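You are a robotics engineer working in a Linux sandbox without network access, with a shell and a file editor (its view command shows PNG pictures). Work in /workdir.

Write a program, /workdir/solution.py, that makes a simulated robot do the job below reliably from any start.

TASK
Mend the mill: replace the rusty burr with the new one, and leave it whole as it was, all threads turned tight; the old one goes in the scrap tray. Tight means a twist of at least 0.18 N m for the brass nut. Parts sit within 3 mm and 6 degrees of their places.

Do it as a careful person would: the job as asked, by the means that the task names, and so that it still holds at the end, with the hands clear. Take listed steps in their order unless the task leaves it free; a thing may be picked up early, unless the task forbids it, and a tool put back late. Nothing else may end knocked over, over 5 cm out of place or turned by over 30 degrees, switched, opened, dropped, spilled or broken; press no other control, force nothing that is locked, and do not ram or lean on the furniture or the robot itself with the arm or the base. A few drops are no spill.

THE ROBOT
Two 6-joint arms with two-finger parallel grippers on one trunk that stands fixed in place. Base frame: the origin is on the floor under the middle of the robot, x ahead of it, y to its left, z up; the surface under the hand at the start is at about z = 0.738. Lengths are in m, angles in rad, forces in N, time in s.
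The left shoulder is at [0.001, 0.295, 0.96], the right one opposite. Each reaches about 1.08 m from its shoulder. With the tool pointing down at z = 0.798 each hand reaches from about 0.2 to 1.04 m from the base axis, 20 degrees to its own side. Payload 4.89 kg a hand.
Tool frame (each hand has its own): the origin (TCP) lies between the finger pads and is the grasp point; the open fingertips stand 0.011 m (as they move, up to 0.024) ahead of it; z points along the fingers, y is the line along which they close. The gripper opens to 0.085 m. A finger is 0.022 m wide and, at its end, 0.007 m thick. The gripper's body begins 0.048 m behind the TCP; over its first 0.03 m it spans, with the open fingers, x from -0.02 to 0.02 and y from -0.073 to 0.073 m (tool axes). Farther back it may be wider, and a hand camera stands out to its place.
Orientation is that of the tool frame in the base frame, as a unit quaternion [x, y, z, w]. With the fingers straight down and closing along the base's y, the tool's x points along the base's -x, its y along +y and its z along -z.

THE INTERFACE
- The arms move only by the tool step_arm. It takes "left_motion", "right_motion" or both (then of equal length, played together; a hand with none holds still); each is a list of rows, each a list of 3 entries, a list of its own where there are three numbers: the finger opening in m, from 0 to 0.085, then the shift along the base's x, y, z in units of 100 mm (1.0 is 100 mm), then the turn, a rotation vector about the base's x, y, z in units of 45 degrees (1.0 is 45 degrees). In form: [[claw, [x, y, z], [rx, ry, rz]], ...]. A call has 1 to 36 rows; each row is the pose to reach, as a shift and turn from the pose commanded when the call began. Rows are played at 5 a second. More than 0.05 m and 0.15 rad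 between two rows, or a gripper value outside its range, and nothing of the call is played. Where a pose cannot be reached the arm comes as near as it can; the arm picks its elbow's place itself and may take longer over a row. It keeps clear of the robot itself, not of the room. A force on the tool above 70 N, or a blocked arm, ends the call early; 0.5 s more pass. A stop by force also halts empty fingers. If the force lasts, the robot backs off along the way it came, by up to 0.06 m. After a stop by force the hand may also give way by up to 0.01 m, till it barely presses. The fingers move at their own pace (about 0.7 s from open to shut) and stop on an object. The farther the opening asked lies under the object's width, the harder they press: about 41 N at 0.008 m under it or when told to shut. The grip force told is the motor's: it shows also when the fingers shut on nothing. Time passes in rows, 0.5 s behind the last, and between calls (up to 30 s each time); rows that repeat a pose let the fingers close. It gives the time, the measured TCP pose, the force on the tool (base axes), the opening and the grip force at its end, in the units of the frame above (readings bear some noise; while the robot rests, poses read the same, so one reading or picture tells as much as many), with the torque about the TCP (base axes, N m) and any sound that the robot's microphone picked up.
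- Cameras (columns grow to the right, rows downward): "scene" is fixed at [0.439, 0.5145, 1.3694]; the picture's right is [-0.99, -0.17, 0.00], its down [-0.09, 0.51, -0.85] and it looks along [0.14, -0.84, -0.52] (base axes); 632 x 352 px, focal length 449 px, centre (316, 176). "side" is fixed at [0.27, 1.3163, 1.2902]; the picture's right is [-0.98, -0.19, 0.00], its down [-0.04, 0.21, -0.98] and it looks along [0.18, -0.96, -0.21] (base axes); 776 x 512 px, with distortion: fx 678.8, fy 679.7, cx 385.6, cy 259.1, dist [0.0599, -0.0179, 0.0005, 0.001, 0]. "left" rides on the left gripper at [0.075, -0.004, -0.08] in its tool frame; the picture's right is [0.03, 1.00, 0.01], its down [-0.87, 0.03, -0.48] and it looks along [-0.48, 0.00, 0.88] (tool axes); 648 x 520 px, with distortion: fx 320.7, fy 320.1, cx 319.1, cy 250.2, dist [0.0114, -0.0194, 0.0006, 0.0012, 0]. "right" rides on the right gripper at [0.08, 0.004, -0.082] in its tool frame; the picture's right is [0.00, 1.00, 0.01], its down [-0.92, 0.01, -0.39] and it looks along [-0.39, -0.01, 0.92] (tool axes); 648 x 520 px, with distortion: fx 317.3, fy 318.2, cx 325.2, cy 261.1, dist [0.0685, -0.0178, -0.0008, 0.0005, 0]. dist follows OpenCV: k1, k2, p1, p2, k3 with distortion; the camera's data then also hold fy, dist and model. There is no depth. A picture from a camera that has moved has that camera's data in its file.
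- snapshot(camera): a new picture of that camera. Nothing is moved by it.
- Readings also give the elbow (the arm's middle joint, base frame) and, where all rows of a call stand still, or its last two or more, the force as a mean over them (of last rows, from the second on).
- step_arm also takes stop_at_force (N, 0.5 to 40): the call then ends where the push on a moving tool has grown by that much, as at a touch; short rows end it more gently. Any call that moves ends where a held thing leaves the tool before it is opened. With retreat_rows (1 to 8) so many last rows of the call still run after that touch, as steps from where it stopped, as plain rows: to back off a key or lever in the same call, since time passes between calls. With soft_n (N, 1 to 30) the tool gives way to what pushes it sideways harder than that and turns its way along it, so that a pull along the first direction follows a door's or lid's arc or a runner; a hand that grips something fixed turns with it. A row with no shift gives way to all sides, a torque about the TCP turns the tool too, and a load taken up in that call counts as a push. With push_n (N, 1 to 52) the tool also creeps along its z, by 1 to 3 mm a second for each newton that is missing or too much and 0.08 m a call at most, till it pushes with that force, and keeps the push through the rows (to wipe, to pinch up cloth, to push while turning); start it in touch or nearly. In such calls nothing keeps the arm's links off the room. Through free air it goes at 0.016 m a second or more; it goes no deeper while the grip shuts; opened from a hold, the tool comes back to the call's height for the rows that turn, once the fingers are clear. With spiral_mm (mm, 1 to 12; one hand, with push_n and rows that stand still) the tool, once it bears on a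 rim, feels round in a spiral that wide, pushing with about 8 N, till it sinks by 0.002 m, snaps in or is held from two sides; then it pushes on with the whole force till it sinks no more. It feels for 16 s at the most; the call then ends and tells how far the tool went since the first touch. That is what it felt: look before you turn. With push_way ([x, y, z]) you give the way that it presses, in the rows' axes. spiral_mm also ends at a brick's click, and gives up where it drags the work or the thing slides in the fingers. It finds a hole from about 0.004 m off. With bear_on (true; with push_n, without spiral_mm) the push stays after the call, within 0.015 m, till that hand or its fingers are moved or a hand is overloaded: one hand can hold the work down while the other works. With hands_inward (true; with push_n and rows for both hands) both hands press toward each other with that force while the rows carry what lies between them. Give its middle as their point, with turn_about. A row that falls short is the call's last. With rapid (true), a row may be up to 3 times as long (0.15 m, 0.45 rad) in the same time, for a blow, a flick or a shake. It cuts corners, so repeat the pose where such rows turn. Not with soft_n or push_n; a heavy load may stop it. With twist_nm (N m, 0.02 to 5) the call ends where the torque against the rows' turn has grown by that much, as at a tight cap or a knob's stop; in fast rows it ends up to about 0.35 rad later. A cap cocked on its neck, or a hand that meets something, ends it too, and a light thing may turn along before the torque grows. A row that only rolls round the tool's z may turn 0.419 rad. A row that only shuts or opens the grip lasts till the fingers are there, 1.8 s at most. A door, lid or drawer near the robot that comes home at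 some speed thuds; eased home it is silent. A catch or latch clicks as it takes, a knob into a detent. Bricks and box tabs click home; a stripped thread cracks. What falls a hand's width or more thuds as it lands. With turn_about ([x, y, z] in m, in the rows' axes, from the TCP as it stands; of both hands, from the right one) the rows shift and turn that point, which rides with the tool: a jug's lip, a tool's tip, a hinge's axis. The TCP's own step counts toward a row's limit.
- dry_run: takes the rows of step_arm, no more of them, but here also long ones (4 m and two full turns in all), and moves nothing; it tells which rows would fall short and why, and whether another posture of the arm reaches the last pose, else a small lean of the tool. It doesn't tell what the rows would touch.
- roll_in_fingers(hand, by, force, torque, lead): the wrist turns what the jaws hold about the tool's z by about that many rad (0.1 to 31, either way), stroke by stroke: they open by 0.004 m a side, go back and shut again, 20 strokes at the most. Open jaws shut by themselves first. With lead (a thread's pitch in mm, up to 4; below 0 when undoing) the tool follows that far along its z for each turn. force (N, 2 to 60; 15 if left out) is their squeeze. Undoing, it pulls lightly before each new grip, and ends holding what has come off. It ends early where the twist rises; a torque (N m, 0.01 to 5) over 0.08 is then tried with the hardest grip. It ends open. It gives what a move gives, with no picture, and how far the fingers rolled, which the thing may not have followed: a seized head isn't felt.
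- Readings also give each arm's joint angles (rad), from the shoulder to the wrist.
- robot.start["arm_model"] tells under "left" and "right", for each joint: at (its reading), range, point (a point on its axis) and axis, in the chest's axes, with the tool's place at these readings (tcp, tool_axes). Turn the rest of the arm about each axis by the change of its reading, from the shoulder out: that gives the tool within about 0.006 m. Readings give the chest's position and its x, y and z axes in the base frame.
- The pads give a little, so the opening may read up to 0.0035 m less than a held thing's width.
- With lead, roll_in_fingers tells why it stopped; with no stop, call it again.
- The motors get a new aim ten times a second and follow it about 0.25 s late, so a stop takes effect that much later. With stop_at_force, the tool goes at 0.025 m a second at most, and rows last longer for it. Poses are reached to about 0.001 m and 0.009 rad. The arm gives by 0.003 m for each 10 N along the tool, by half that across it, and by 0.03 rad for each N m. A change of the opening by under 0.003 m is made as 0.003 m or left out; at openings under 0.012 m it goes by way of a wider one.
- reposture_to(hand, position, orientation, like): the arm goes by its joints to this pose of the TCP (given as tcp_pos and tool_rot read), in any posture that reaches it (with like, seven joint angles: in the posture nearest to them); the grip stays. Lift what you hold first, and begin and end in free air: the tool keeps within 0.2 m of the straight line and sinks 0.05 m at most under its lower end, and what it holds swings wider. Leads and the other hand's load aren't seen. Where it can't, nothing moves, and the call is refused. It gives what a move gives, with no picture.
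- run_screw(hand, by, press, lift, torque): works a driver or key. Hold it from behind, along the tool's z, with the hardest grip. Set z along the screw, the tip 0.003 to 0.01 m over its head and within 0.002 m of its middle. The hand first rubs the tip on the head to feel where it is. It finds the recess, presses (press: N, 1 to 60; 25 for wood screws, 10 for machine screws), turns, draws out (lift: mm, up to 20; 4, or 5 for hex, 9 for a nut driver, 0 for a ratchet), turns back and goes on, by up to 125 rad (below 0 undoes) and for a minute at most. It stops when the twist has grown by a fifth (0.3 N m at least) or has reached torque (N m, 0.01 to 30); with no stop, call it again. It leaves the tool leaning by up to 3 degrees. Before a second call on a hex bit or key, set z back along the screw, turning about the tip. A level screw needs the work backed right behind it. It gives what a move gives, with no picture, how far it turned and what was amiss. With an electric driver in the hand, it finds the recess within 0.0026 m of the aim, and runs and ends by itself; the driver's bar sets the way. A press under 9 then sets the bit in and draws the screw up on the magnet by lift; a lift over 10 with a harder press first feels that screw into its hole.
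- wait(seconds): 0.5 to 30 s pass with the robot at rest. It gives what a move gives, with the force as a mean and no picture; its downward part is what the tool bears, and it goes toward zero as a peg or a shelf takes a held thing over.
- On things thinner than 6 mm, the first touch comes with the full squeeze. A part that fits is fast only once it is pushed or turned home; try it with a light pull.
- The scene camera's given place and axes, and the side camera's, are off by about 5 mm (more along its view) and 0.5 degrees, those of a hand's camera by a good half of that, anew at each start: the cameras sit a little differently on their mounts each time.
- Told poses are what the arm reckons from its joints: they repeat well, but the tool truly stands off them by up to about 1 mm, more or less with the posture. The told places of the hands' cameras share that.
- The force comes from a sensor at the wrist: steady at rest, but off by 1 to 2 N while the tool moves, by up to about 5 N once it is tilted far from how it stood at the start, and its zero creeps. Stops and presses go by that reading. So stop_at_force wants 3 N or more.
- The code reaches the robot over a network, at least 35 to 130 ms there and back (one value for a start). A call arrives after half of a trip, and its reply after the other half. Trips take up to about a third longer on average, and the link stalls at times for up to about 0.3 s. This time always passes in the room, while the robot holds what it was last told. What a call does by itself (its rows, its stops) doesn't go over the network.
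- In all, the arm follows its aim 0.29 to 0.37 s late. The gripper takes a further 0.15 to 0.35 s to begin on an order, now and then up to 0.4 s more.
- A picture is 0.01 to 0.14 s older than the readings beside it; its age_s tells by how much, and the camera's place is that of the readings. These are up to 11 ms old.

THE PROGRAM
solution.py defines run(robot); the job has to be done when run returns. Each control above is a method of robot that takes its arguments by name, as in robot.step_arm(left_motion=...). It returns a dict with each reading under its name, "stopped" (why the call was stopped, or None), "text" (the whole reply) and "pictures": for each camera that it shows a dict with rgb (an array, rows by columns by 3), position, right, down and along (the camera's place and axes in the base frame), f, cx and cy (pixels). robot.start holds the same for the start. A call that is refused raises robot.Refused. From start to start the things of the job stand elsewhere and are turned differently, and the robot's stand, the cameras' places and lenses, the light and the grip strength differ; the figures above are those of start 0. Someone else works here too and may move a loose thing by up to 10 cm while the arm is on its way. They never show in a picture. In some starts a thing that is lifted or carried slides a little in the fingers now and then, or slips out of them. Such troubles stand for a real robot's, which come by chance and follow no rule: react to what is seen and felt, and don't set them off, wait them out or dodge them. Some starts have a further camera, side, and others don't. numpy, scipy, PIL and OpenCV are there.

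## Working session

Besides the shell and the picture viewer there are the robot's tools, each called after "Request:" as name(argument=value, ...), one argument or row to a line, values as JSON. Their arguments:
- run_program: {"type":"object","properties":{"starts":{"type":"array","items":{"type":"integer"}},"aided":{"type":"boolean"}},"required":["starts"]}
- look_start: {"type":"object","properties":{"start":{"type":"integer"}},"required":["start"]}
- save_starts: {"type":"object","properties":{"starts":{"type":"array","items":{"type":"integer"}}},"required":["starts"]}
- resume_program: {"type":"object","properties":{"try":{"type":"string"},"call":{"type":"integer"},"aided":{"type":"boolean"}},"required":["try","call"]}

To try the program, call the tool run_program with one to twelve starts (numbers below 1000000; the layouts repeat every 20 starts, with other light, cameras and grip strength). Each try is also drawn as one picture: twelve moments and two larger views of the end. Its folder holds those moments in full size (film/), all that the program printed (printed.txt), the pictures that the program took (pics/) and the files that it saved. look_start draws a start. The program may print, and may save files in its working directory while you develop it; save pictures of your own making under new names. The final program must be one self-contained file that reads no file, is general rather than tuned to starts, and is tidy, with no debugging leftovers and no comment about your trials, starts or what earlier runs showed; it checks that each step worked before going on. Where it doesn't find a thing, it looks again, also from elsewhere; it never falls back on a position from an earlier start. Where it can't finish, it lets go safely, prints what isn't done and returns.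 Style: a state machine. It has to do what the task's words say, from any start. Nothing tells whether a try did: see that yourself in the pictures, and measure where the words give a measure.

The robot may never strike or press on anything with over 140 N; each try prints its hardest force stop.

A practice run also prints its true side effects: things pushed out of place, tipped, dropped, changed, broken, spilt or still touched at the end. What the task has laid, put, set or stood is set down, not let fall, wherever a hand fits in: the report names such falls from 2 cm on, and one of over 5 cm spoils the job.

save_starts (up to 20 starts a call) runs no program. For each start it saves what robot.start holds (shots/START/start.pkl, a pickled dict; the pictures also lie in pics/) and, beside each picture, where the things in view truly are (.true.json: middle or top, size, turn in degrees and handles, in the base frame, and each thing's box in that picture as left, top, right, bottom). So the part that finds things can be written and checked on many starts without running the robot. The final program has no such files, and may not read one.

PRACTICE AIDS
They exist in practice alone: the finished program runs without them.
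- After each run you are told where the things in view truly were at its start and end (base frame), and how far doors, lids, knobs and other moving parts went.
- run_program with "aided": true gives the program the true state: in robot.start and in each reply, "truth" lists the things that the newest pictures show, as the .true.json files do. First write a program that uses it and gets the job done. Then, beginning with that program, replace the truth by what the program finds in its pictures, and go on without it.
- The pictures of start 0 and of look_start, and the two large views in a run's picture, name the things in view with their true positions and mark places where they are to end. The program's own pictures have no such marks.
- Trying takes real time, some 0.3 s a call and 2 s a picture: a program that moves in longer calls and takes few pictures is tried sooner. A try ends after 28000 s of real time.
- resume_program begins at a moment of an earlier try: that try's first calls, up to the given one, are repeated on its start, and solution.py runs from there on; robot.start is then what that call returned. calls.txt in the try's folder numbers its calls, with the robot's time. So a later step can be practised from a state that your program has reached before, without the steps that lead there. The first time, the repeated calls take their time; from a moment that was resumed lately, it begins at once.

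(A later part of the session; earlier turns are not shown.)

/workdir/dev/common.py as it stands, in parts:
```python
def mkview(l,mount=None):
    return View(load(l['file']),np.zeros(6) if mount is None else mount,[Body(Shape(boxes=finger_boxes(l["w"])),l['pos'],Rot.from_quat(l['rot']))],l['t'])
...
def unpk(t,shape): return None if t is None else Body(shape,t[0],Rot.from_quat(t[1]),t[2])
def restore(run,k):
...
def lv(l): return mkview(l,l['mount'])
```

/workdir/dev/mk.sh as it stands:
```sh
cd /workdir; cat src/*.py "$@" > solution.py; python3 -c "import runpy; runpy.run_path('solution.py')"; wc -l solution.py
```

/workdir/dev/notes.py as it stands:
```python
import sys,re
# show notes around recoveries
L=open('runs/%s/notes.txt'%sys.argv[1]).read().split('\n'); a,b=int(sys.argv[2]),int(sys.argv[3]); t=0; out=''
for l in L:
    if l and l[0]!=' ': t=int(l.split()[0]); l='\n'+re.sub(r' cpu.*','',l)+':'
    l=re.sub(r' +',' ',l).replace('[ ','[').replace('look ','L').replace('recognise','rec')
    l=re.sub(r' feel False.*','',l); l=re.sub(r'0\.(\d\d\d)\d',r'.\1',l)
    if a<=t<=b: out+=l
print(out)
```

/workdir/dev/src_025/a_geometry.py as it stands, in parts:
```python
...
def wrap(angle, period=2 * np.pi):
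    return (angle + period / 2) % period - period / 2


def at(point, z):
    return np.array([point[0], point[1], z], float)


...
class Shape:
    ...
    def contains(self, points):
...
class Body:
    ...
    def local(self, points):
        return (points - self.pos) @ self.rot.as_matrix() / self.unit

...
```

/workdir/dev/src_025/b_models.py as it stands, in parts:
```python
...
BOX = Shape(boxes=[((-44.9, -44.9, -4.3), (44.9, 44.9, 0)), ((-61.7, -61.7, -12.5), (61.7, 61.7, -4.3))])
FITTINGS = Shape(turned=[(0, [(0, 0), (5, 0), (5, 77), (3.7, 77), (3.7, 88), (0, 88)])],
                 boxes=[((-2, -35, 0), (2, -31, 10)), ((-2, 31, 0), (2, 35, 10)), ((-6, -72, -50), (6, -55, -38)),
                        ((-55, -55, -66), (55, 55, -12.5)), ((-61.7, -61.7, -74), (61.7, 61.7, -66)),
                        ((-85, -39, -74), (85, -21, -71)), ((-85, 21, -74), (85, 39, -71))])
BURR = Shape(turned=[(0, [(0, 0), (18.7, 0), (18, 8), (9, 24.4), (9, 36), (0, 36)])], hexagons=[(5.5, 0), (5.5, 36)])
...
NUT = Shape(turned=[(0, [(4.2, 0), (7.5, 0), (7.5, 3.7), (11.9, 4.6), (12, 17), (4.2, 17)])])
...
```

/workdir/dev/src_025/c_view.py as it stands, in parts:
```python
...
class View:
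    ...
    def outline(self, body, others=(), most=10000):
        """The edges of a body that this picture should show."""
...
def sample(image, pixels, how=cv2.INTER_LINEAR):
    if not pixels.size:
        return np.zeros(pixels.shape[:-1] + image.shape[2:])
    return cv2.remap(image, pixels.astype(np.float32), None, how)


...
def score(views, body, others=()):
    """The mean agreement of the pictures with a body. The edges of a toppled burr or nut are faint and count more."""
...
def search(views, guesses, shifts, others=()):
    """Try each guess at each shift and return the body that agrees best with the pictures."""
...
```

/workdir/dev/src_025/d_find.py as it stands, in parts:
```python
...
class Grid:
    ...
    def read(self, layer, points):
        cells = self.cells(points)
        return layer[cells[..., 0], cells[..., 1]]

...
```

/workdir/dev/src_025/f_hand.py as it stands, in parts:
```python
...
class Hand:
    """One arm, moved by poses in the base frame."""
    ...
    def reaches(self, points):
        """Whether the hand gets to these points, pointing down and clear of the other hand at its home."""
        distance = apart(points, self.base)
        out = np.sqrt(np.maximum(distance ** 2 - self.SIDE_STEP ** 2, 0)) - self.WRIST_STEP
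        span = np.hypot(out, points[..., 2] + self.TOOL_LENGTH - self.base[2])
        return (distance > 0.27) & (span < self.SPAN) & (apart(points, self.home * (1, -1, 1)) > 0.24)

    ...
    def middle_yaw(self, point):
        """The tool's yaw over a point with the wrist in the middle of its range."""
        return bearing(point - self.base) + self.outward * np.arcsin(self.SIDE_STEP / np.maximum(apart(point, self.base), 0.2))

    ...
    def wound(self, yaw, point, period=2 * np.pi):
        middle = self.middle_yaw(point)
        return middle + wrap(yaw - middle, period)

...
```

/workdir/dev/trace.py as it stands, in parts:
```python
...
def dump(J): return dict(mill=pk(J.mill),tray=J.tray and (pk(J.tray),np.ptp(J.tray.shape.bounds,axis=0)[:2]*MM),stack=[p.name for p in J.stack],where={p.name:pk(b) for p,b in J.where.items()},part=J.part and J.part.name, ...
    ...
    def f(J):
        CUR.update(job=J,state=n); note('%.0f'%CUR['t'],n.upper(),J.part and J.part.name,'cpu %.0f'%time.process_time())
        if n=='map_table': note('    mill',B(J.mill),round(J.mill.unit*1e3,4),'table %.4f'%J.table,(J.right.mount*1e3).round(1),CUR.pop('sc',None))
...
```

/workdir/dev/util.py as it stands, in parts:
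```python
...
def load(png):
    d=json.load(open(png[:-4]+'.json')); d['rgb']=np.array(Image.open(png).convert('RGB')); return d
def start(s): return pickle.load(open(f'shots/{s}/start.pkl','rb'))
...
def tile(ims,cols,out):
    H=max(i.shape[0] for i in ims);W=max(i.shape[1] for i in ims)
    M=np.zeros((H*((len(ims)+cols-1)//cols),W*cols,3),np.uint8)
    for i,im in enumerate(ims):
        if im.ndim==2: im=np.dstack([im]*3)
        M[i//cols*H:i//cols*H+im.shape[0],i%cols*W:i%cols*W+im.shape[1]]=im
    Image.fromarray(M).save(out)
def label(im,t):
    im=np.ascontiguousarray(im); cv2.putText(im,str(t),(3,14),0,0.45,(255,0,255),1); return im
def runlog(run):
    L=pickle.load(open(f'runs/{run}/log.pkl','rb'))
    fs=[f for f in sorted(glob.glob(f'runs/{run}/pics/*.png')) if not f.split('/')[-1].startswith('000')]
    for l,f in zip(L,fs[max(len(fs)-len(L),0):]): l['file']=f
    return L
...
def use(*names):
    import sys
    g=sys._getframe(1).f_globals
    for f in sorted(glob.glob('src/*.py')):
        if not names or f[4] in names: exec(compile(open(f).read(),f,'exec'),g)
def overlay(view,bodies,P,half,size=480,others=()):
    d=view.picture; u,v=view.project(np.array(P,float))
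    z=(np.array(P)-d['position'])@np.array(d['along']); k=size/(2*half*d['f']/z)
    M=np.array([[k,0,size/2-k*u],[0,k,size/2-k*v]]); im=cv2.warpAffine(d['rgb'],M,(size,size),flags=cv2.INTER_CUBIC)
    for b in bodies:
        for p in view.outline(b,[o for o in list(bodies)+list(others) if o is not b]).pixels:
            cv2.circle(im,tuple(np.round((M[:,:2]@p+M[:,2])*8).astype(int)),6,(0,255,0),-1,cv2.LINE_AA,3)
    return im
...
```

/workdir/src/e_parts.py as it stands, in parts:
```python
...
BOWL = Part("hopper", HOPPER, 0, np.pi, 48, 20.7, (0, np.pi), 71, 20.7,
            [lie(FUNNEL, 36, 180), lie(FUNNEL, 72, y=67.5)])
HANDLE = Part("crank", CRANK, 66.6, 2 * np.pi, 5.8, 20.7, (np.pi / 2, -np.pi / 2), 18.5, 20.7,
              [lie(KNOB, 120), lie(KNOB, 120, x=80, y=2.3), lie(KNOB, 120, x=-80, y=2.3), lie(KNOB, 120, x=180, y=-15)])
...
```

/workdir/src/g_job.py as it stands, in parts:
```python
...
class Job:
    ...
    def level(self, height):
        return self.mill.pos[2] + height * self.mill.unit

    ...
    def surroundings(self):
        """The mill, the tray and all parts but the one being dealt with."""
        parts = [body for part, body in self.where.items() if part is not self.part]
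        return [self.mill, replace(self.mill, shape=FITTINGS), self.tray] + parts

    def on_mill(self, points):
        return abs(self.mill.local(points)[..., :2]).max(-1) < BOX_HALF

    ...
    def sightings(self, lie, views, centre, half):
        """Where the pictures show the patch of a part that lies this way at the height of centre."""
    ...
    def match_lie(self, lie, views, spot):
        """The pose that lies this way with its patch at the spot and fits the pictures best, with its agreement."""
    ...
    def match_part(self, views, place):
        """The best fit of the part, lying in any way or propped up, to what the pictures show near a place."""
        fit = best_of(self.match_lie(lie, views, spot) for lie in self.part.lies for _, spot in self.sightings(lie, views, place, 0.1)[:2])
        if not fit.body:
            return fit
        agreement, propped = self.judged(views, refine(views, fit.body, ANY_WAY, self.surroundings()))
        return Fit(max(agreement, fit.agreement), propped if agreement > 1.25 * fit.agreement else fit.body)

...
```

```bash
cd /workdir && python3 dev/notes.py 028_start22 208 209 | tail -c 420; echo; awk '$2>335 && $2<367' runs/028_start22/calls.txt | cut -c1-200 | head; head -3 runs/028_start22/calls.txt | cut -c1-200; echo; python3 dev/notes.py 028_start23 190 1300 | grep -vE "^[0-9]+ (CHECK|RECOVER [a-z ]*:$)" | sed -E 's/L[0-9]+ rec \[[^]]*\] yaw [-0-9.]* tilt/r/g' | cut -c1-460;  python3 dev/notes.py 028_start23 1000 1300 | tail -8 | awk '{print substr($0,length($0)>330?length($0)-330:1)}'
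```

```text
.] L19 L20 L21 examine [.526 -.177 0.831 ] yaw 125.5 tilt 165.0 [0.07, 0.13, 0.12, 0.13, 0.08, 0.02, 0.13, 0.17, 0.12] TRUTH [0.47, -0.357, 0.764] tilt 84 foot -5 local [228. -21. -49.] err [29. 219. 60.] L22 L23 L24 L25 examine [0.567 -.168 0.831 ] yaw 86.0 tilt 165.0 [0.11, 0.09, 0.11, 0.09, 0.13, 0.11, 0.13, 0.18, 0.21] TRUTH [0.47, -0.357, 0.764] tilt 84 foot -5 local [228. -21. -49.] err [100. 237. 60.] L26 L27

133 340.4 s step_arm
134 345.5 s step_arm
135 350.1 s step_arm
136 350.3 s snapshot
137 354.8 s step_arm
138 354.9 s snapshot
139 360.9 s step_arm
140 362.3 s step_arm
141 363.7 s step_arm
142 364.7 s step_arm
1 3.6 s step_arm
2 6.7 s step_arm
3 6.8 s snapshot


200 PARK brass nut: feel True [0.4 0.4 12. ] [-0.1, -0.5, 1.5] r 0.0 [0.69]
217 PICK crank: grip [.542 -.046 0.916 ] yaw -1 pitch 0.00 w 20.7 room 9.1  width .020
229 PARK crank: HEARD thud 232.9 CHAOS at [-9. -0. 147.] 0.0
236 FIND_PART crank: L14 on_shaft None [0.16] L15 L16 L17 L18 examine [.555 -.299 .755] yaw 141.2 tilt 80.0 [0.12, 0.25, 0.15, 0.17, 0.28] TRUTH [0.512, -0.324, 0.772] tilt 85 foot -6 local [278. -27. -48.] err [2. 3. -15.] L19 L20 L21 examine [.593 -.083 0.835 ] yaw 92.0 tilt 165.0 [0.13, 0.11, 0.14, 0.05, 0.1, 0.1, 0.16, 0.14, 0.15] TRUTH [0.512, -0.324, 0.772] tilt 85 foot -6 local [278. -27. -48.] err [80. 287. 56.] L22 L23 L24 L25 examine [.596 -.093 
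425 PICK hopper: grip [.542 -.046 .891] yaw 89 pitch 0.00 w 20.7 room 6.0  width .020
463 PARK hopper: feel True [0.2 0.1 10.5] [-0.2, -0.4, -3.0] r 0.0 [0.66]
478 PICK rusty burr: grip [.542 -.046 .869] yaw 29 pitch 0.00 w 18.7 room 0.0  width .018
496 SCRAP rusty burr: HEARD thud 502.1 CHAOS at [267. 55. 168.] .000014671692752258
504 FIND_PART rusty burr: L34 L35 L36 L37 examine [.591 -0.307 .745] yaw -28.7 tilt 0.0 [0.33, 0.15, 0.21, 0.26, 0.09, 0.07, 0.34] TRUTH [0.588, -0.308, 0.768] tilt 0 foot 4 local [261. 49. -52.] err [3. 1. -4.] L38 L39 L40 examine [.590 -.307 .745] yaw -15.9 tilt 0.0 [0.27, 0.15, 0.23, 0.23, 0.13, 0.12, 0.32] TRUTH [0.588, -0.308, 0.768] tilt 0 foot 4 local [261. 49. -52.] err [3. 1. -4.] L41 L42 L43 L44 examine [.506 -.100 .839] yaw 89.1 tilt 107.5 [0.03
570 PICK rusty burr: grip [.506 -.085 .851] yaw -91 pitch -0.26 w 37.0 room -5.2 
570 PICK_OUT rusty burr: grip [.509 -.089 .850] yaw 74 pitch -0.25 w 35.3 room 6.6 ROUGH L45 rec None [0.16]
587 FIND_PART rusty burr: L46 L47 L48 L49 examine [.591 -.307 .745] yaw -28.5 tilt 0.0 [0.32, 0.13, 0.17, 0.25, 0.14, 0.07, 0.33] TRUTH [0.588, -0.308, 0.768] tilt 0 foot 4 local [261. 49. -52.] err [4. 1. -4.] L50 L51 L52 examine [.590 -.307 .745] yaw -15.9 tilt 0.0 [0.28, 0.14, 0.23, 0.21, 0.13, 0.12, 0.31] TRUTH [0.588, -0.308, 0.768] tilt 0 foot 4 local [261. 49. -52.] err [3. 1. -4.] L53 L54 L55 L56 examine [.507 -.100 .839] yaw 89.1 tilt 107.5 [0.04,
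656 PICK rusty burr: grip [.508 -.085 .851] yaw -91 pitch -0.26 w 37.0 room -5.2 
656 PICK_OUT rusty burr: grip [.510 -0.09 .850] yaw -106 pitch 0.25 w 35.2 room 6.4 ROUGH r 107.5 [0.62] L58 rec None [0.23]
682 FIND_PART rusty burr: L59 L60 L61 L62 examine [.591 -.307 .745] yaw -27.4 tilt 0.0 [0.33, 0.12, 0.15, 0.27, 0.12, 0.06, 0.34] TRUTH [0.588, -0.308, 0.768] tilt 0 foot 4 local [261. 49. -52.] err [3. 1. -4.] L63 L64 L65 examine [.486 -.346 .765] yaw -131.3 tilt 107.5 [0.27, 0.15, 0.23, 0.28, 0.13, 0.11, 0.25] TRUTH [0.588, -0.308, 0.768] tilt 0 foot 4 local [261. 49. -52.] err [-112. -52. -8.] L66 L67 L68 L69 examine [0.505 -.100 .839] yaw 89.2 tilt 107
943 FIND_PART rusty burr: L96 L97 L98 L99 L100 examine [.591 -.307 .745] yaw -28.1 tilt 0.0 [0.34, 0.13, 0.19, 0.27, 0.13, 0.07, 0.35] TRUTH [0.588, -0.308, 0.768] tilt 0 foot 4 local [261. 49. -52.] err [3. 1. -4.] L101 L102 L103 examine [.490 -.350 .765] yaw -129.8 tilt 107.5 [0.27, 0.15, 0.24, 0.27, 0.11, 0.13, 0.26] TRUTH [0.588, -0.308, 0.768] tilt 0 foot 4 local [261. 49. -52.] err [-108. -56. -8.] L104 L105 L106 L107 examine [.511 .011 .839] yaw -90
1209 GIVE_UP rusty burr:

1199 RECOVER rusty burr:
1202 RECOVER rusty burr:
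1206 RECOVER rusty burr:
1209 GIVE_UP rusty burr:
```

```bash
cd /workdir && cat > dev/u25.py <<'E'
import sys,time; sys.path.insert(0,'dev')
from util import *
use(); exec(open('dev/common.py').read())
for run in ('028_start21','028_start22','028_start23','028_start24'):
    L=runlog(run); N=open(f'runs/{run}/notes.txt').read().splitlines(); k=-1; st=''
    for l in N:
        if l.startswith('    look'): k=int(l.split()[1])
        if l[0]!=' ':
            if 'RECOVER' in l and ('FIND_PART' in st or 'RECOVER' in st):
                J,_=restore(run,k); h=J.hand; print(run,st,l[:5],k,h.side,h.pos,'roll %.2f'%wrap(h.yaw-h.middle_yaw(h.pos)),J.mill.local(h.pos).round(),L[k]['t'],L[k+1]['pos'] if k+1<len(L) else '')
            st=l
E
python3 dev/u25.py; python3 - <<'E'
import sys; sys.path.insert(0,'/workdir/dev')
from util import *
fs=sorted(glob.glob('/workdir/runs/028_start23/film/*')); print([f.split('/')[-1] for f in fs])
tile([cv2.resize(np.array(Image.open(f).convert('RGB')),(560,315)) for f in fs[-3:]],3,'/workdir/v/u1.png')
E
```

```text
028_start21 1976 FIND_PART crank cpu 301 2049  228 left [0.887 0.221 1.069] roll 2.10 [-198.  240.  236.] 2042.2 [0.88  0.223 1.046]
028_start22 208 FIND_PART crank cpu 7 362 R 27 left [ 0.515 -0.124  1.011] roll 1.00 [ -0.  -0. 190.] 354.8 [ 0.271 -0.265  1.039]
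028_start23 682 FIND_PART rusty burr cpu 135 939 R 95 right [ 0.478 -0.376  1.085] roll 0.80 [330. -60. 266.] 933.5 [0.295 0.221 1.046]
028_start23 943 FIND_PART rusty burr cpu 169 1199  131 right [0.299 0.217 0.841] roll -2.11 [-260. -248.   21.] 1197.9 
028_start23 1199 RECOVER rusty burr cpu 201 1202  131 right [0.299 0.217 0.841] roll -2.11 [-260. -248.   21.] 1197.9 
028_start23 1202 RECOVER rusty burr cpu 201 1206  131 right [0.299 0.217 0.841] roll -2.11 [-260. -248.   21.] 1197.9 
028_start24 1211 RECOVER hopper cpu 70 1216  132 right [0.563 0.143 0.986] roll -0.42 [  1.   1. 155.] 1198.1 [0.562 0.143 0.986]
['00_0s.png', '01_40s.png', '02_80s.png', '03_116s.png', '04_163s.png', '05_229s.png', '06_405s.png', '07_592s.png', '08_782s.png', '09_925s.png', '10_1084s.png', '11_1212s.png']
```

View /workdir/v/u1.png

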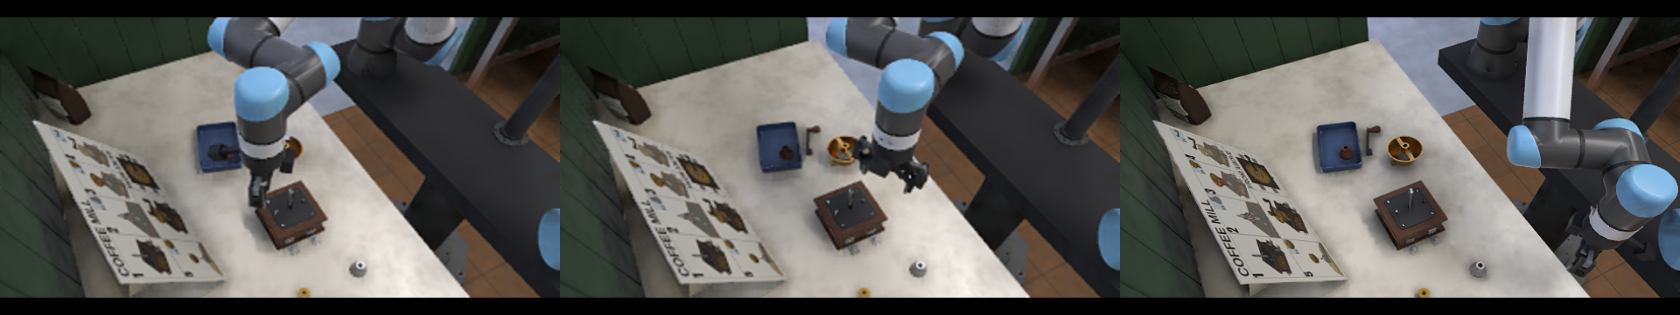

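```bash
cd /workdir && cat > dev/exs.py <<'E'
import sys,re,numpy as np
# every examine of a run: look, state, best score, error to the truth
for run in sys.argv[1:]:
    N=open('runs/%s/notes.txt'%run.replace('_','_start')).read().splitlines(); out=[]
    for i,l in enumerate(N):
        if l.startswith('    look'): k=int(l.split()[1])
        if l[0]!=' ' and any(w in l for w in ('FIND_PART','PICK_OUT','TURN_UP','MOVE_OUT','CATCH','FISH')): out.append('\n'+' '.join(l.split()[:-2])+':')
        if l.startswith('    examine') and 'None None' not in l:
            sc=max(eval(l[l.rindex('['):])); t=N[i+1] if 'TRUTH' in N[i+1] else ''
            e=re.search(r'err \[([^\]]*)\]',t); e=np.linalg.norm(np.array(e.group(1).split(),float)) if e else -1
            if sc>0.28 or 0<=e<30: out.append('L%d %.2f t%s'%(k,sc,re.search(r'tilt (\d+)',l).group(1))+(' e%d'%e if e>=0 else '')+(' ('+re.search(r'tilt.*local \[[^\]]*\]',t).group(0)+')' if 0<=e<30 else '')+';')
    print(run,re.sub(' +',' ',' '.join(out)))
E
python3 dev/exs.py 028_20 028_21 028_22 028_23 028_24 | cut -c1-260
```

```text
028_20 
351 FIND_PART new burr: L25 0.49 t0 e1 (tilt 0 foot 0 local [-114. 77. -55.]); 
493 FIND_PART crank: L43 0.61 t0 e0 (tilt 0 foot 0 local [233. -86. -55.]);
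028_21 
230 FIND_PART crank: L44 0.31 t165 e258; 
784 FIND_PART rusty burr: L70 0.25 t107 e5 (tilt 108 foot -8 local [232. 58. -55.]); L77 0.31 t107 e5 (tilt 108 foot -8 local [232. 58. -55.]); 
1074 PICK_OUT crank: 
1086 FIND_PART crank: L114 0.50 t167 e0 (tilt 167 foot -20 local [270. 17. -63.]); 
1108 PICK_OUT rusty burr: 
1143 MOVE_OUT rusty burr: 
1162 FIND_PART rusty burr: L121 0.81 t108 e1 (tilt 108 foot -13 local [390. 210. -59.]); 
1203 TURN_UP rusty burr: 
1225 FIND_PART rusty burr: L128 0.59 t0 e0 (tilt 0 foot 1 local [ 458. -100. -56.]); 
1319 FIND_PART new burr: L141 0.39 t107 e117; 
1356 FIND_PART new burr: L146 0.34 t107 e117; L149 0.27 t107 e14 (tilt 0 foot 1 local [-243. 48. -56.]); L153 0.34 t1 e3 (tilt 0 foot 1 local [-243. 48. -56.]); L156 0.29 t107 e433; L167 0.30 t107 e149; L181 0.32 t107 e508; L184 0.29 t107 e442; L188 0.29 t107 
1816 FIND_PART hopper: L208 0.40 t67 e0 (tilt 68 foot -34 local [199. -53. -38.]); 
1868 TURN_UP hopper: 
1891 FIND_PART hopper: L215 0.65 t0 e0 (tilt 0 foot 1 local [463. -29. -40.]); 
1959 PICK_OUT crank: 
1976 FIND_PART crank: 
2052 FIND_PART crank: L233 0.43 t168 e1 (tilt 167 foot -20 local [276. 11. -63.]); 
2081 PICK_OUT crank: 
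2118 MOVE_OUT crank: 
2140 FIND_PART crank: L240 0.53 t80 e1 (tilt 80 foot -4 local [444. 56. -62.]); 
2190 TURN_UP crank: 
2210 FIND_PART crank: L247 0.57 t0 e1 (tilt 0 foot 1 local [421. -81. -55.]); 
2317 FIND_PART brass nut: L260 0.53 t180 e2 (tilt 180 foot 1 local [-330. -82. -64.]); 
2370 TURN_UP brass nut: 
2391 FIND_PART brass nut: L267 0.71 t90 e3 (tilt 90 foot -4 local [-266. -112. -61.]); L270 0.40 t90 e366; 
2438 PICK_OUT brass nut: 
2454 FIND_PART brass nut: L276 0.80 t90 e7 (tilt 90 foot -4 local [-266. -112. -61.]); 
2501 PICK_OUT brass nut: 
2521 FIND_PART brass nut: L287 0.55 t89 e0 (tilt 90 foot -4 local [-266. -112. -61.]); 
2562 TURN_UP brass nut: 
2591 FIND_PART brass nut: L294 0.64 t0 e1 (tilt 0 foot 1 local [462. -67. -64.]);
028_22 
208 FIND_PART crank: L18 0.36 t80 e15 (tilt 84 foot -5 local [228. -21. -49.]); 
366 FIND_PART crank: L31 0.37 t80 e14 (tilt 84 foot -5 local [228. -21. -49.]); 
808 FIND_PART hopper: L66 0.30 t5 e6 (tilt 16 foot 67 local [-12. 4. 41.]); 
917 FIND_PART hopper: L83 0.28 t0 e9 (tilt 16 foot 67 local [-12. 4. 41.]); 
1020 FIND_PART hopper: L99 0.30 t4 e7 (tilt 16 foot 67 local [-12. 4. 41.]); 
1098 FIND_PART hopper: L112 0.28 t0 e9 (tilt 16 foot 67 local [-12. 4. 41.]);
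028_23 
236 FIND_PART crank: L18 0.28 t80 e15 (tilt 85 foot -6 local [278. -27. -48.]); L32 0.56 t0 e276; 
504 FIND_PART rusty burr: L37 0.34 t0 e5 (tilt 0 foot 4 local [261. 49. -52.]); L40 0.32 t0 e5 (tilt 0 foot 4 local [261. 49. -52.]); L44 0.40 t107 e248; 
570 PICK_OUT rusty burr: 
587 FIND_PART rusty burr: L49 0.33 t0 e5 (tilt 0 foot 4 local [261. 49. -52.]); L52 0.31 t0 e5 (tilt 0 foot 4 local [261. 49. -52.]); L56 0.40 t107 e247; 
656 PICK_OUT rusty burr: 
682 FIND_PART rusty burr: L62 0.34 t0 e5 (tilt 0 foot 4 local [261. 49. -52.]); L69 0.38 t107 e248; L72 0.32 t102 e247; L94 0.32 t101 e251; 
943 FIND_PART rusty burr: L100 0.35 t0 e5 (tilt 0 foot 4 local [261. 49. -52.]); L107 0.37 t100 e318; L117 0.29 t107 e306; L121 0.30 t100 e287; L124 0.32 t100 e246;
028_24 
264 FIND_PART hopper: L20 0.37 t6 e4 (tilt 16 foot 69 local [12. 4. 41.]); 
438 FIND_PART rusty burr: 
456 FIND_PART rusty burr: L46 0.33 t104 e56; L49 0.33 t107 e59; L53 0.36 t180 e8 (tilt 0 foot 79 local [ 0. -0. 20.]); L56 0.48 t107 e45; 
552 PICK_OUT rusty burr: 
589 PICK_OUT rusty burr: 
604 FIND_PART rusty burr: 
632 FIND_PART rusty burr: L67 0.51 t0 e2 (tilt 0 foot 79 local [31. 7. 20.]); 
856 FIND_PART brass nut: L96 0.40 t76 e69; 
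906 FIND_PART brass nut: L101 0.36 t2 e62; L115 0.59 t90 e290; L119 0.51 t83 e286; 
1039 PICK_OUT brass nut: 
1077 FIND_PART brass nut: 
1174 FIND_PART hopper: 
1193 FIND_PART hopper: 
1219 FIND_PART hopper: 
1238 FIND_PART hopper:
```

```bash
cd /workdir && cat > dev/u26.py <<'E'
import sys,time; sys.path.insert(0,'dev')
from util import *
use(); exec(open('dev/common.py').read())
from multiprocessing import Pool
def one(a):
    run,k=a.split(':'); k=int(k); J,L=restore(run.replace('_','_start'),k); V=[lv(L[i]) for i in (k-2,k-1,k)]
    p=L[k]['pos']; f=J.match_part(V,at(p,J.level(0) if J.on_mill(p) else J.table)); b=f.body; O=J.surroundings()
    if not b: return np.zeros((380,190,3),np.uint8)
    V.sort(key=lambda v:-len(v.outline(b,O).points))
    return label(np.vstack([overlay(v,[b],b.middle,0.075 if J.part in (HANDLE,BOWL) else 0.04,190,O) for v in V[:2]]),'%s %.2f'%(a[4:],f.agreement))
with Pool(2) as P: tile(P.map(one,sys.argv[1:]),8,'v/u1.png')
E
python3 dev/u26.py 028_23:32 028_23:44 028_24:56 028_24:96 028_24:115 028_21:141 028_21:270 028_21:149 028_21:153 028_21:70 028_21:114 028_21:276 028_22:18 028_23:18 028_23:37 028_22:66 && echo ok
```

```text
ok
```

View /workdir/v/u1.png

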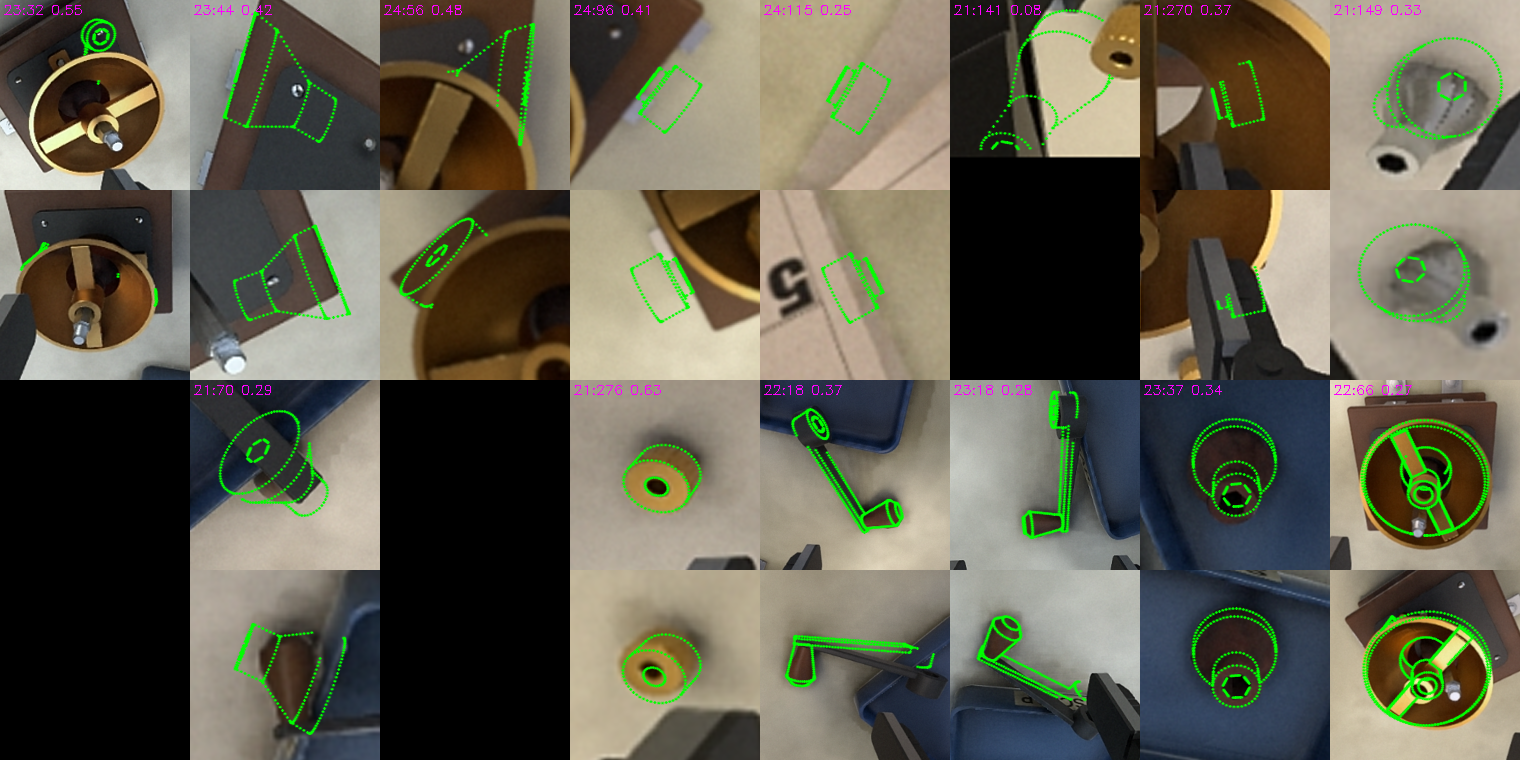

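```bash
cd /workdir && sed -i "s|fs=\[f for f in sorted(glob.glob(f'runs/{run}/pics/\*.png'))|fs=[f for f in sorted(glob.glob(f'runs/{run}/pics/*.png'),key=lambda f:int(f.split('/')[-1].split('_')[0]))|" dev/util.py && ls runs/028_start21/pics | tail -3 && cat > dev/ds.py <<'E'
import sys,time,re,os; sys.path.insert(0,'dev')
from util import *
use(); exec(open('dev/common.py').read())
from multiprocessing import Pool
def cases():
    out=[]
    for d in sorted(glob.glob('runs/0*')):
        run=d[5:]
        if run<'019' or not os.path.exists(d+'/notes.txt'): continue
        N=open(d+'/notes.txt').read().splitlines(); ep=[]
        for i,l in enumerate(N+['END']):
            if l.startswith('    look'): k=int(l.split()[1])
            if l.startswith('    examine') and 'None None' not in l: ep.append(k)
            if l[0]!=' ' and ep: out+=[(run,k,ep[-1],ep[0]) for k in ep]; ep=[]
    return out
def one(c):
    run,k,last,first=c
    try: J,L=restore(run,k)
    except Exception as e: return None
    V=[lv(L[i]) for i in (k-2,k-1,k)]; p=L[k]['pos']; place=at(p,J.level(0) if J.on_mill(p) else J.table)
    F=[J.match_lie(l,V,s).body for l in J.part.lies for _,s in J.sightings(l,V,place,0.1)[:2]]
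    t=(L[k].get('truth') or {}).get({'crank':'iron crank'}.get(J.part.name,J.part.name))
    return dict(run=run,k=k,last=last,first=first,part=J.part.name,place=place,fits=[(b.pos,b.rot.as_quat(),b.unit) for b in F],truth=t and (np.array(t['centre']),t['tilt']),side=L[k]['side'])
if __name__=='__main__':
    C=cases(); C=[c for c in C if not (c[0]=='025_start136' and c[1]>130)]
    old=pickle.load(open('dev/ds.pkl','rb')) if os.path.exists('dev/ds.pkl') else []
    C=[c for c in C if c[:2] not in {(d['run'],d['k']) for d in old}]; print(len(C),flush=True)
    with Pool(2) as P: D=old+[d for d in P.map(one,C,2) if d]
    pickle.dump(D,open('dev/ds.pkl','wb')); print(len(D))
E
time OMP_NUM_THREADS=1 OPENBLAS_NUM_THREADS=1 python3 dev/ds.py
```

```text
995_right.png
998_right.json
998_right.png
405
Still running in the background as job /tmp/bash_jobs.1000/b3d337cbf5d5 (pid 7756).
```

```bash
cd /workdir && tail -12 runs/028_start23/calls.txt | head -4; cat > /tmp/res.py <<'E'
def run(robot):
    h=Hand(robot,'right'); h.yaw=h.wound(h.yaw,h.pos); print(h.base,h.home,h.pos,robot.start['left_tcp_pos'])
    def dry(p,yaw):
        rows=[[0.085,((np.array(p)-h.aim)*10).tolist(),[0,0,0]]]+[[0.085,((np.array(p)-h.aim)*10).tolist(),[0,0,(yaw-h.yaw)*f*4/np.pi]] for f in (0.25,0.5,0.75,1)]
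        return robot.dry_run(right_motion=rows)['text'][:260].replace('\n',' ')
    for p in ([0.299,0.217,0.841],[0.3,0.12,0.85],[0.36,0.23,0.85],[0.42,0.28,0.85],[0.47,0.33,0.85],[0.51,0.45,0.85],[0.42,0.28,0.78]):
        print(p,h.reaches(np.array(p)),dry(p,h.middle_yaw(np.array(p))+2.4))
E
sh dev/mk.sh /tmp/res.py
```

```text
478 1200.4 s step_arm
479 1201.4 s step_arm
480 1202.3 s step_arm
481 1203.7 s step_arm
1480 solution.py
```

Request:
resume_program(
  try="028_start23",
  call=476,
)

```text
start 23: the program ran to its end; ended at 1199 s after 7 calls; force stops 0; side effects: mill old burr was dropped, not set down; picture: runs/029_start23/film.png
truly, at the start (base frame, m): new burr middle [0.473, 0.137, 0.763], turned 53.0 degrees; hopper middle [0.542, -0.047, 0.852], turned -91.0 degrees; iron crank middle [0.542, -0.09, 0.903], turned -91.0 degrees; brass nut middle [0.542, -0.047, 0.907], turned -91.0 degrees; rusty burr middle [0.542, -0.047, 0.837], turned -91.0 degrees; scrap tray top [0.596, -0.335, 0.75], turned -108.0 degrees; scrap tray middle [0.596, -0.335, 0.761], turned -108.0 degrees; leaflet middle [0.858, -0.172, 0.882], turned -82.0 degrees
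truly, at the end (base frame, m): new burr middle [0.473, 0.137, 0.763], turned 53.0 degrees; hopper middle [0.459, -0.226, 0.778], turned -91.0 degrees; iron crank middle [0.504, -0.318, 0.757], turned -116.0 degrees; brass nut middle [0.606, 0.133, 0.754], turned -7.0 degrees; rusty burr middle [0.588, -0.308, 0.768], turned -77.0 degrees; scrap tray top [0.596, -0.336, 0.75], turned -108.0 degrees
[ 0.06   -0.4201  0.9597] [ 0.33   -0.5201  1.0297] [0.2987 0.2171 0.8405] [0.3305, 0.5197, 1.0298]
[0.299, 0.217, 0.841] True right hand would fall short: row 2, 3, 4, 5 (row 2: the arm would meet the other arm; short by 0.0 m and 1.012 rad; another posture of the arm reaches the last pose)
[0.3, 0.12, 0.85] True every row is in reach
[0.36, 0.23, 0.85] True every row is in reach
[0.42, 0.28, 0.85] True every row is in reach
[0.47, 0.33, 0.85] False every row is in reach
[0.51, 0.45, 0.85] False right hand would fall short: row 1, 2, 3, 4, 5 (row 1: joint 3 at its end (1 is at the shoulder); short by 0.064 m and 0.0 rad; no clear posture reaches the last pose from here)
[0.42, 0.28, 0.78] True every row is in reach
```

```bash
cd /workdir && sh dev/mk.sh dev/trace.py; cat /tmp/bash_jobs.1000/b3d337cbf5d5/stdout | tail -2
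```

```text
1522 solution.py
998_right.png
405
```

```bash
cd /workdir && cat > dev/ds2.py <<'E'
import sys,time,re,os; sys.path.insert(0,'dev')
from util import *
use(); exec(open('dev/common.py').read())
from multiprocessing import Pool
def feats(V,b,O):
    R=[]
    for v in V:
        s=v.outline(b,O); n=len(s.points); full=len(v.outline(b).points)
        if not n: R.append([0,0,0,0,full]); continue
        d=np.stack([s.normals[:,0]**2-s.normals[:,1]**2,2*s.normals.prod(1)],-1); a=(sample(v.grain,s.pixels[None])[0]*d).sum(1)
        R.append([a.sum(),np.linalg.norm(a@d),n,np.linalg.norm(d.sum(0)),full])
    return np.array(R)
def one(d):
    J,L=restore(d['run'],d['k']); k=d['k']; V=[lv(L[i]) for i in (k-2,k-1,k)]; O=J.surroundings()
    B=[unpk(f,J.part.shape) for f in d['fits']]
    d['F']=[feats(V,b,O) for b in B]; d['mid']=[b.middle for b in B]; d['tilt']=[np.degrees(b.tilt) for b in B]
    d['faint']=[(b.shape is BURR and b.on_side) or (b.shape is NUT and b.tilt>1.2) for b in B]
    d['buried']=[sum(s.contains(J.mill.local(b.hull)).mean() for s in (BOX,FITTINGS)) for b in B]
    if not d['truth'] and d['last']+3<len(L):
        n=L[d['last']+3]; w=n['job']['where'].get(d['part'])
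        if w and n['state']!='find_part': b=unpk(w,J.part.shape); d['truth']=(b.middle,np.degrees(b.tilt))
    if d['run']=='025_start136' and d['part']=='crank' and k>40: d['truth']=(np.array([0.535,-0.367,0.751]),165)
    return d
with Pool(2) as P: D=P.map(one,pickle.load(open('dev/ds.pkl','rb')),4)
pickle.dump(D,open('dev/ds2.pkl','wb'))
E
cat > dev/ds3.py <<'E'
import pickle,numpy as np
D=pickle.load(open('dev/ds2.pkl','rb'))
def old(F,faint,bur): T,S,N,Dd,full=F.sum(0); return (1.4 if faint else 1)*T/max(N,40)*(1-2*bur)
def bal(F,faint,bur): T,S,N,Dd,full=F.sum(0); return (1.4 if faint else 1)*(T-S)/max(N-Dd,40)
def balh(F,faint,bur): T,S,N,Dd,full=F.sum(0); return bal(F,faint,bur)*min(1,1.3*N/max(full,1))
def mix(F,faint,bur): T,S,N,Dd,full=F.sum(0); return min(old(F,faint,0),(1.4 if faint else 1)*(T-S)/max(N-Dd,40)*1.2)*min(1,1.3*N/max(full,1))
for f in (old,bal,balh,mix):
    print(f.__name__)
    for part in ('new burr','rusty burr','hopper','crank','brass nut'):
        tr,fa=[],[]
        for d in D:
            if d['part']!=part or not d['F']: continue
            s=np.array([f(*a) for a in zip(d['F'],d['faint'],d['buried'])]); name=d['run'][1:3]+'_'+d['run'][9:]+':%d'%d['k']
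            e=np.array([np.linalg.norm(m-d['truth'][0]) if d['truth'] else 1 for m in d['mid']])
            ok=(e<0.004)&(abs(np.array(d['tilt'])-(d['truth'] or (0,0))[1])<12)
            if ok.any(): tr.append((s[ok].max(),name))
            if (e>0.06).any(): fa.append((s[e>0.06].max(),name+'?'*(not d['truth'])))
        print(' ',part,len(tr),'med %.2f'%np.median([t[0] for t in tr]),'T',' '.join('%.2f(%s)'%t for t in sorted(tr)[:4]),'| F',' '.join('%.2f(%s)'%t for t in sorted(fa)[::-1][:6]))
E
time OMP_NUM_THREADS=1 OPENBLAS_NUM_THREADS=1 python3 dev/ds2.py && python3 dev/ds3.py
```

```text
old
  new burr 26 med 0.49 T 0.24(28_21:153) 0.27(28_21:141) 0.28(28_21:146) 0.33(19_9:72) | F 0.31(28_21:181) 0.31(28_21:191) 0.29(28_21:156) 0.27(19_16:29) 0.26(28_21:177) 0.25(25_139:25)
  rusty burr 10 med 0.57 T 0.12(28_24:49) 0.20(28_24:46) 0.48(28_21:128) 0.50(28_24:67) | F 0.41(28_23:44) 0.40(28_23:56) 0.32(28_23:69) 0.29(28_23:117) 0.28(28_23:65) 0.27(28_23:103)
  hopper 13 med 0.60 T 0.37(28_21:208) 0.41(19_17:92) 0.42(19_17:82) 0.42(19_17:66) | F 0.39(25_136:83?) 0.07(25_128:31) 0.06(24_131:26) 0.06(28_24:23) 0.06(28_22:87) 0.05(28_22:116)
  crank 44 med 0.56 T 0.29(28_21:233) 0.33(28_21:114) 0.45(24_128:72) 0.46(20_108:16) | F 0.63(25_128:48?) 0.48(24_128:23?) 0.30(24_128:219?) 0.29(24_128:170?) 0.28(24_128:291?) 0.28(24_128:124?)
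  brass nut 38 med 0.59 T 0.29(28_21:267) 0.31(20_121:122) 0.33(20_121:108) 0.34(20_121:101) | F 0.68(20_108:109?) 0.68(20_108:65?) 0.67(20_108:85?) 0.67(20_108:73?) 0.67(20_108:61?) 0.67(20_108:97?)
bal
  new burr 26 med 0.51 T 0.22(28_21:153) 0.23(28_21:141) 0.24(28_21:146) 0.37(19_9:72) | F 0.22(28_21:177) 0.20(19_9:53) 0.12(28_20:25) 0.11(28_21:163) 0.11(19_9:61) 0.10(19_16:26)
  rusty burr 10 med 0.59 T 0.01(28_24:49) 0.23(28_24:46) 0.48(28_24:67) 0.48(28_21:128) | F 0.21(28_23:52) 0.14(28_23:103) 0.14(28_23:114) 0.12(28_23:65) 0.12(28_23:40) 0.11(28_21:98)
  hopper 13 med 0.55 T 0.36(28_21:208) 0.45(19_17:82) 0.46(19_17:92) 0.46(19_17:66) | F 0.40(25_136:83?) 0.06(28_22:87) 0.04(28_22:116) 0.04(28_22:69) 0.03(28_22:122) 0.03(28_22:103)
  crank 44 med 0.53 T 0.21(28_21:233) 0.24(28_21:114) 0.35(25_136:91) 0.36(24_128:72) | F 0.61(25_128:48?) 0.35(24_128:23?) 0.33(20_108:16) 0.30(20_105:51) 0.29(24_130:16) 0.28(26_136:18)
  brass nut 38 med 0.57 T 0.27(20_121:108) 0.28(28_21:267) 0.29(20_121:122) 0.29(28_21:287) | F 0.71(20_108:109?) 0.70(20_108:85?) 0.69(20_108:61?) 0.69(20_108:73?) 0.69(20_108:65?) 0.68(20_108:97?)
balh
  new burr 26 med 0.50 T 0.22(28_21:153) 0.23(28_21:141) 0.24(28_21:146) 0.32(19_9:72) | F 0.12(19_9:53) 0.11(28_20:25) 0.10(19_16:26) 0.10(28_21:160) 0.10(19_8:23) 0.09(28_21:163)
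  rusty burr 10 med 0.59 T 0.00(28_24:49) 0.13(28_24:46) 0.48(28_24:67) 0.48(28_21:128) | F 0.21(28_23:52) 0.14(28_23:103) 0.14(28_23:114) 0.12(28_23:65) 0.12(28_23:40) 0.11(28_21:98)
  hopper 13 med 0.55 T 0.36(28_21:208) 0.45(19_17:82) 0.46(19_17:92) 0.46(19_17:66) | F 0.40(25_136:83?) 0.06(28_22:87) 0.04(28_22:116) 0.04(28_22:69) 0.03(28_22:122) 0.03(28_22:103)
  crank 44 med 0.53 T 0.21(28_21:233) 0.24(28_21:114) 0.35(25_136:91) 0.36(24_128:72) | F 0.61(25_128:48?) 0.35(24_128:23?) 0.30(20_105:51) 0.29(24_130:16) 0.28(26_136:18) 0.27(24_128:111?)
  brass nut 38 med 0.57 T 0.27(20_121:108) 0.28(28_21:267) 0.29(20_121:122) 0.29(28_21:287) | F 0.71(20_108:109?) 0.70(20_108:85?) 0.69(20_108:61?) 0.69(20_108:73?) 0.69(20_108:65?) 0.68(20_108:97?)
mix
  new burr 26 med 0.47 T 0.24(28_21:153) 0.27(28_21:141) 0.28(28_21:146) 0.29(19_9:72) | F 0.14(19_9:53) 0.13(28_20:25) 0.12(19_16:26) 0.12(28_21:160) 0.12(19_8:23) 0.10(28_21:163)
  rusty burr 10 med 0.57 T 0.00(28_24:49) 0.14(28_24:46) 0.48(28_21:128) 0.50(28_24:67) | F 0.21(28_23:52) 0.17(28_23:103) 0.15(28_23:114) 0.15(28_23:65) 0.14(28_23:40) 0.13(28_21:98)
  hopper 13 med 0.60 T 0.37(28_21:208) 0.41(19_17:92) 0.42(19_17:82) 0.42(19_17:66) | F 0.39(25_136:83?) 0.06(28_22:87) 0.04(28_22:116) 0.04(28_22:69) 0.04(28_22:122) 0.04(28_22:103)
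  crank 44 med 0.56 T 0.25(28_21:233) 0.28(28_21:114) 0.42(25_136:91) 0.44(24_128:72) | F 0.63(25_128:48?) 0.41(24_128:23?) 0.25(24_128:111?) 0.25(26_136:18) 0.24(24_128:251?) 0.24(24_128:324?)
  brass nut 38 med 0.59 T 0.29(28_21:267) 0.31(20_121:122) 0.33(20_121:108) 0.34(20_121:101) | F 0.68(20_108:109?) 0.68(20_108:65?) 0.67(20_108:85?) 0.67(20_108:73?) 0.67(20_108:61?) 0.67(20_108:97?)
real	1m23.646s
user	2m40.600s
sys	0m4.580s
```

```bash
cd /workdir && sed -i "s/if (e>0.06).any(): fa/if (e>0.06).any() and d['truth']: fa/; s/for f in (old,bal,balh,mix)/for f in (old,mix)/" dev/ds3.py && python3 dev/ds3.py | grep -E "nut|crank" ; cat > dev/u27.py <<'E'
import sys,time; sys.path.insert(0,'dev')
from util import *
use(); exec(open('dev/common.py').read())
for run in ('028_start21','028_start22','028_start24','025_start136'):
    L=runlog(run); ks=[k for k,l in enumerate(L) if l['side']=='left']
    if not ks: continue
    J,L=restore(run,ks[0]); m=L[ks[min(2,len(ks)-1)]]['mount']; V=[mkview(L[k],m) for k in ks[:2]]; B=[J.mill]+[J.where[p] for p in J.stack]
    print(run,ks[:3],m*1e3,L[ks[0]-1]['mount']*1e3,[round(float(score(V,b,B)),2) for b in B],[L[k]['side'] for k in (114,141,153,233,267,276) if k<len(L)])
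E
python3 dev/u27.py; python3 dev/u26.py 028_21:114 028_21:141 028_21:146 028_21:153 028_21:233 028_21:267 028_21:276 028_21:77 && echo ok
```

```text
  crank 44 med 0.56 T 0.29(28_21:233) 0.33(28_21:114) 0.45(24_128:72) 0.46(20_108:16) | F 0.25(26_136:18) 0.25(25_136:127) 0.23(20_120:39) 0.23(20_105:38) 0.22(19_8:38) 0.21(25_136:43)
  brass nut 38 med 0.59 T 0.29(28_21:267) 0.31(20_121:122) 0.33(20_121:108) 0.34(20_121:101) | F 0.31(28_24:119) 0.28(28_21:270) 0.26(20_117:48) 0.26(28_24:101) 0.24(28_24:115) 0.18(28_24:96)
  crank 44 med 0.56 T 0.25(28_21:233) 0.28(28_21:114) 0.42(25_136:91) 0.44(24_128:72) | F 0.25(26_136:18) 0.24(20_110:34) 0.21(20_105:51) 0.20(24_130:16) 0.18(19_17:18) 0.18(20_108:16)
  brass nut 38 med 0.59 T 0.29(28_21:267) 0.31(20_121:122) 0.33(20_121:108) 0.34(20_121:101) | F 0.26(20_117:48) 0.08(28_21:270) 0.08(28_24:101) 0.04(20_121:129) -0.03(28_24:115) -0.03(28_24:119)
028_start21 [26, 27, 28] [-2.575 -0.538  6.444 -7.116  3.488 -4.411] [-0.351  2.127 -0.727  3.126  0.485 -3.972] [0.38, 0.12, 0.49] ['right', 'left', 'left', 'right', 'right', 'right']
028_start22 [26, 27, 28] [ -1.107  -1.385   0.001 -16.86    3.284  -1.577] [-2.253  0.333 -4.338 -5.166 -3.855  1.876] [0.52, 0.13, 0.56] ['right']
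028_start24 [27, 28, 29] [ -1.605   3.069  -0.355 -12.702   7.314   6.962] [-1.658 -1.627  0.439 -2.385 -3.126 -0.792] [0.39, 0.14] ['left']
ok
```

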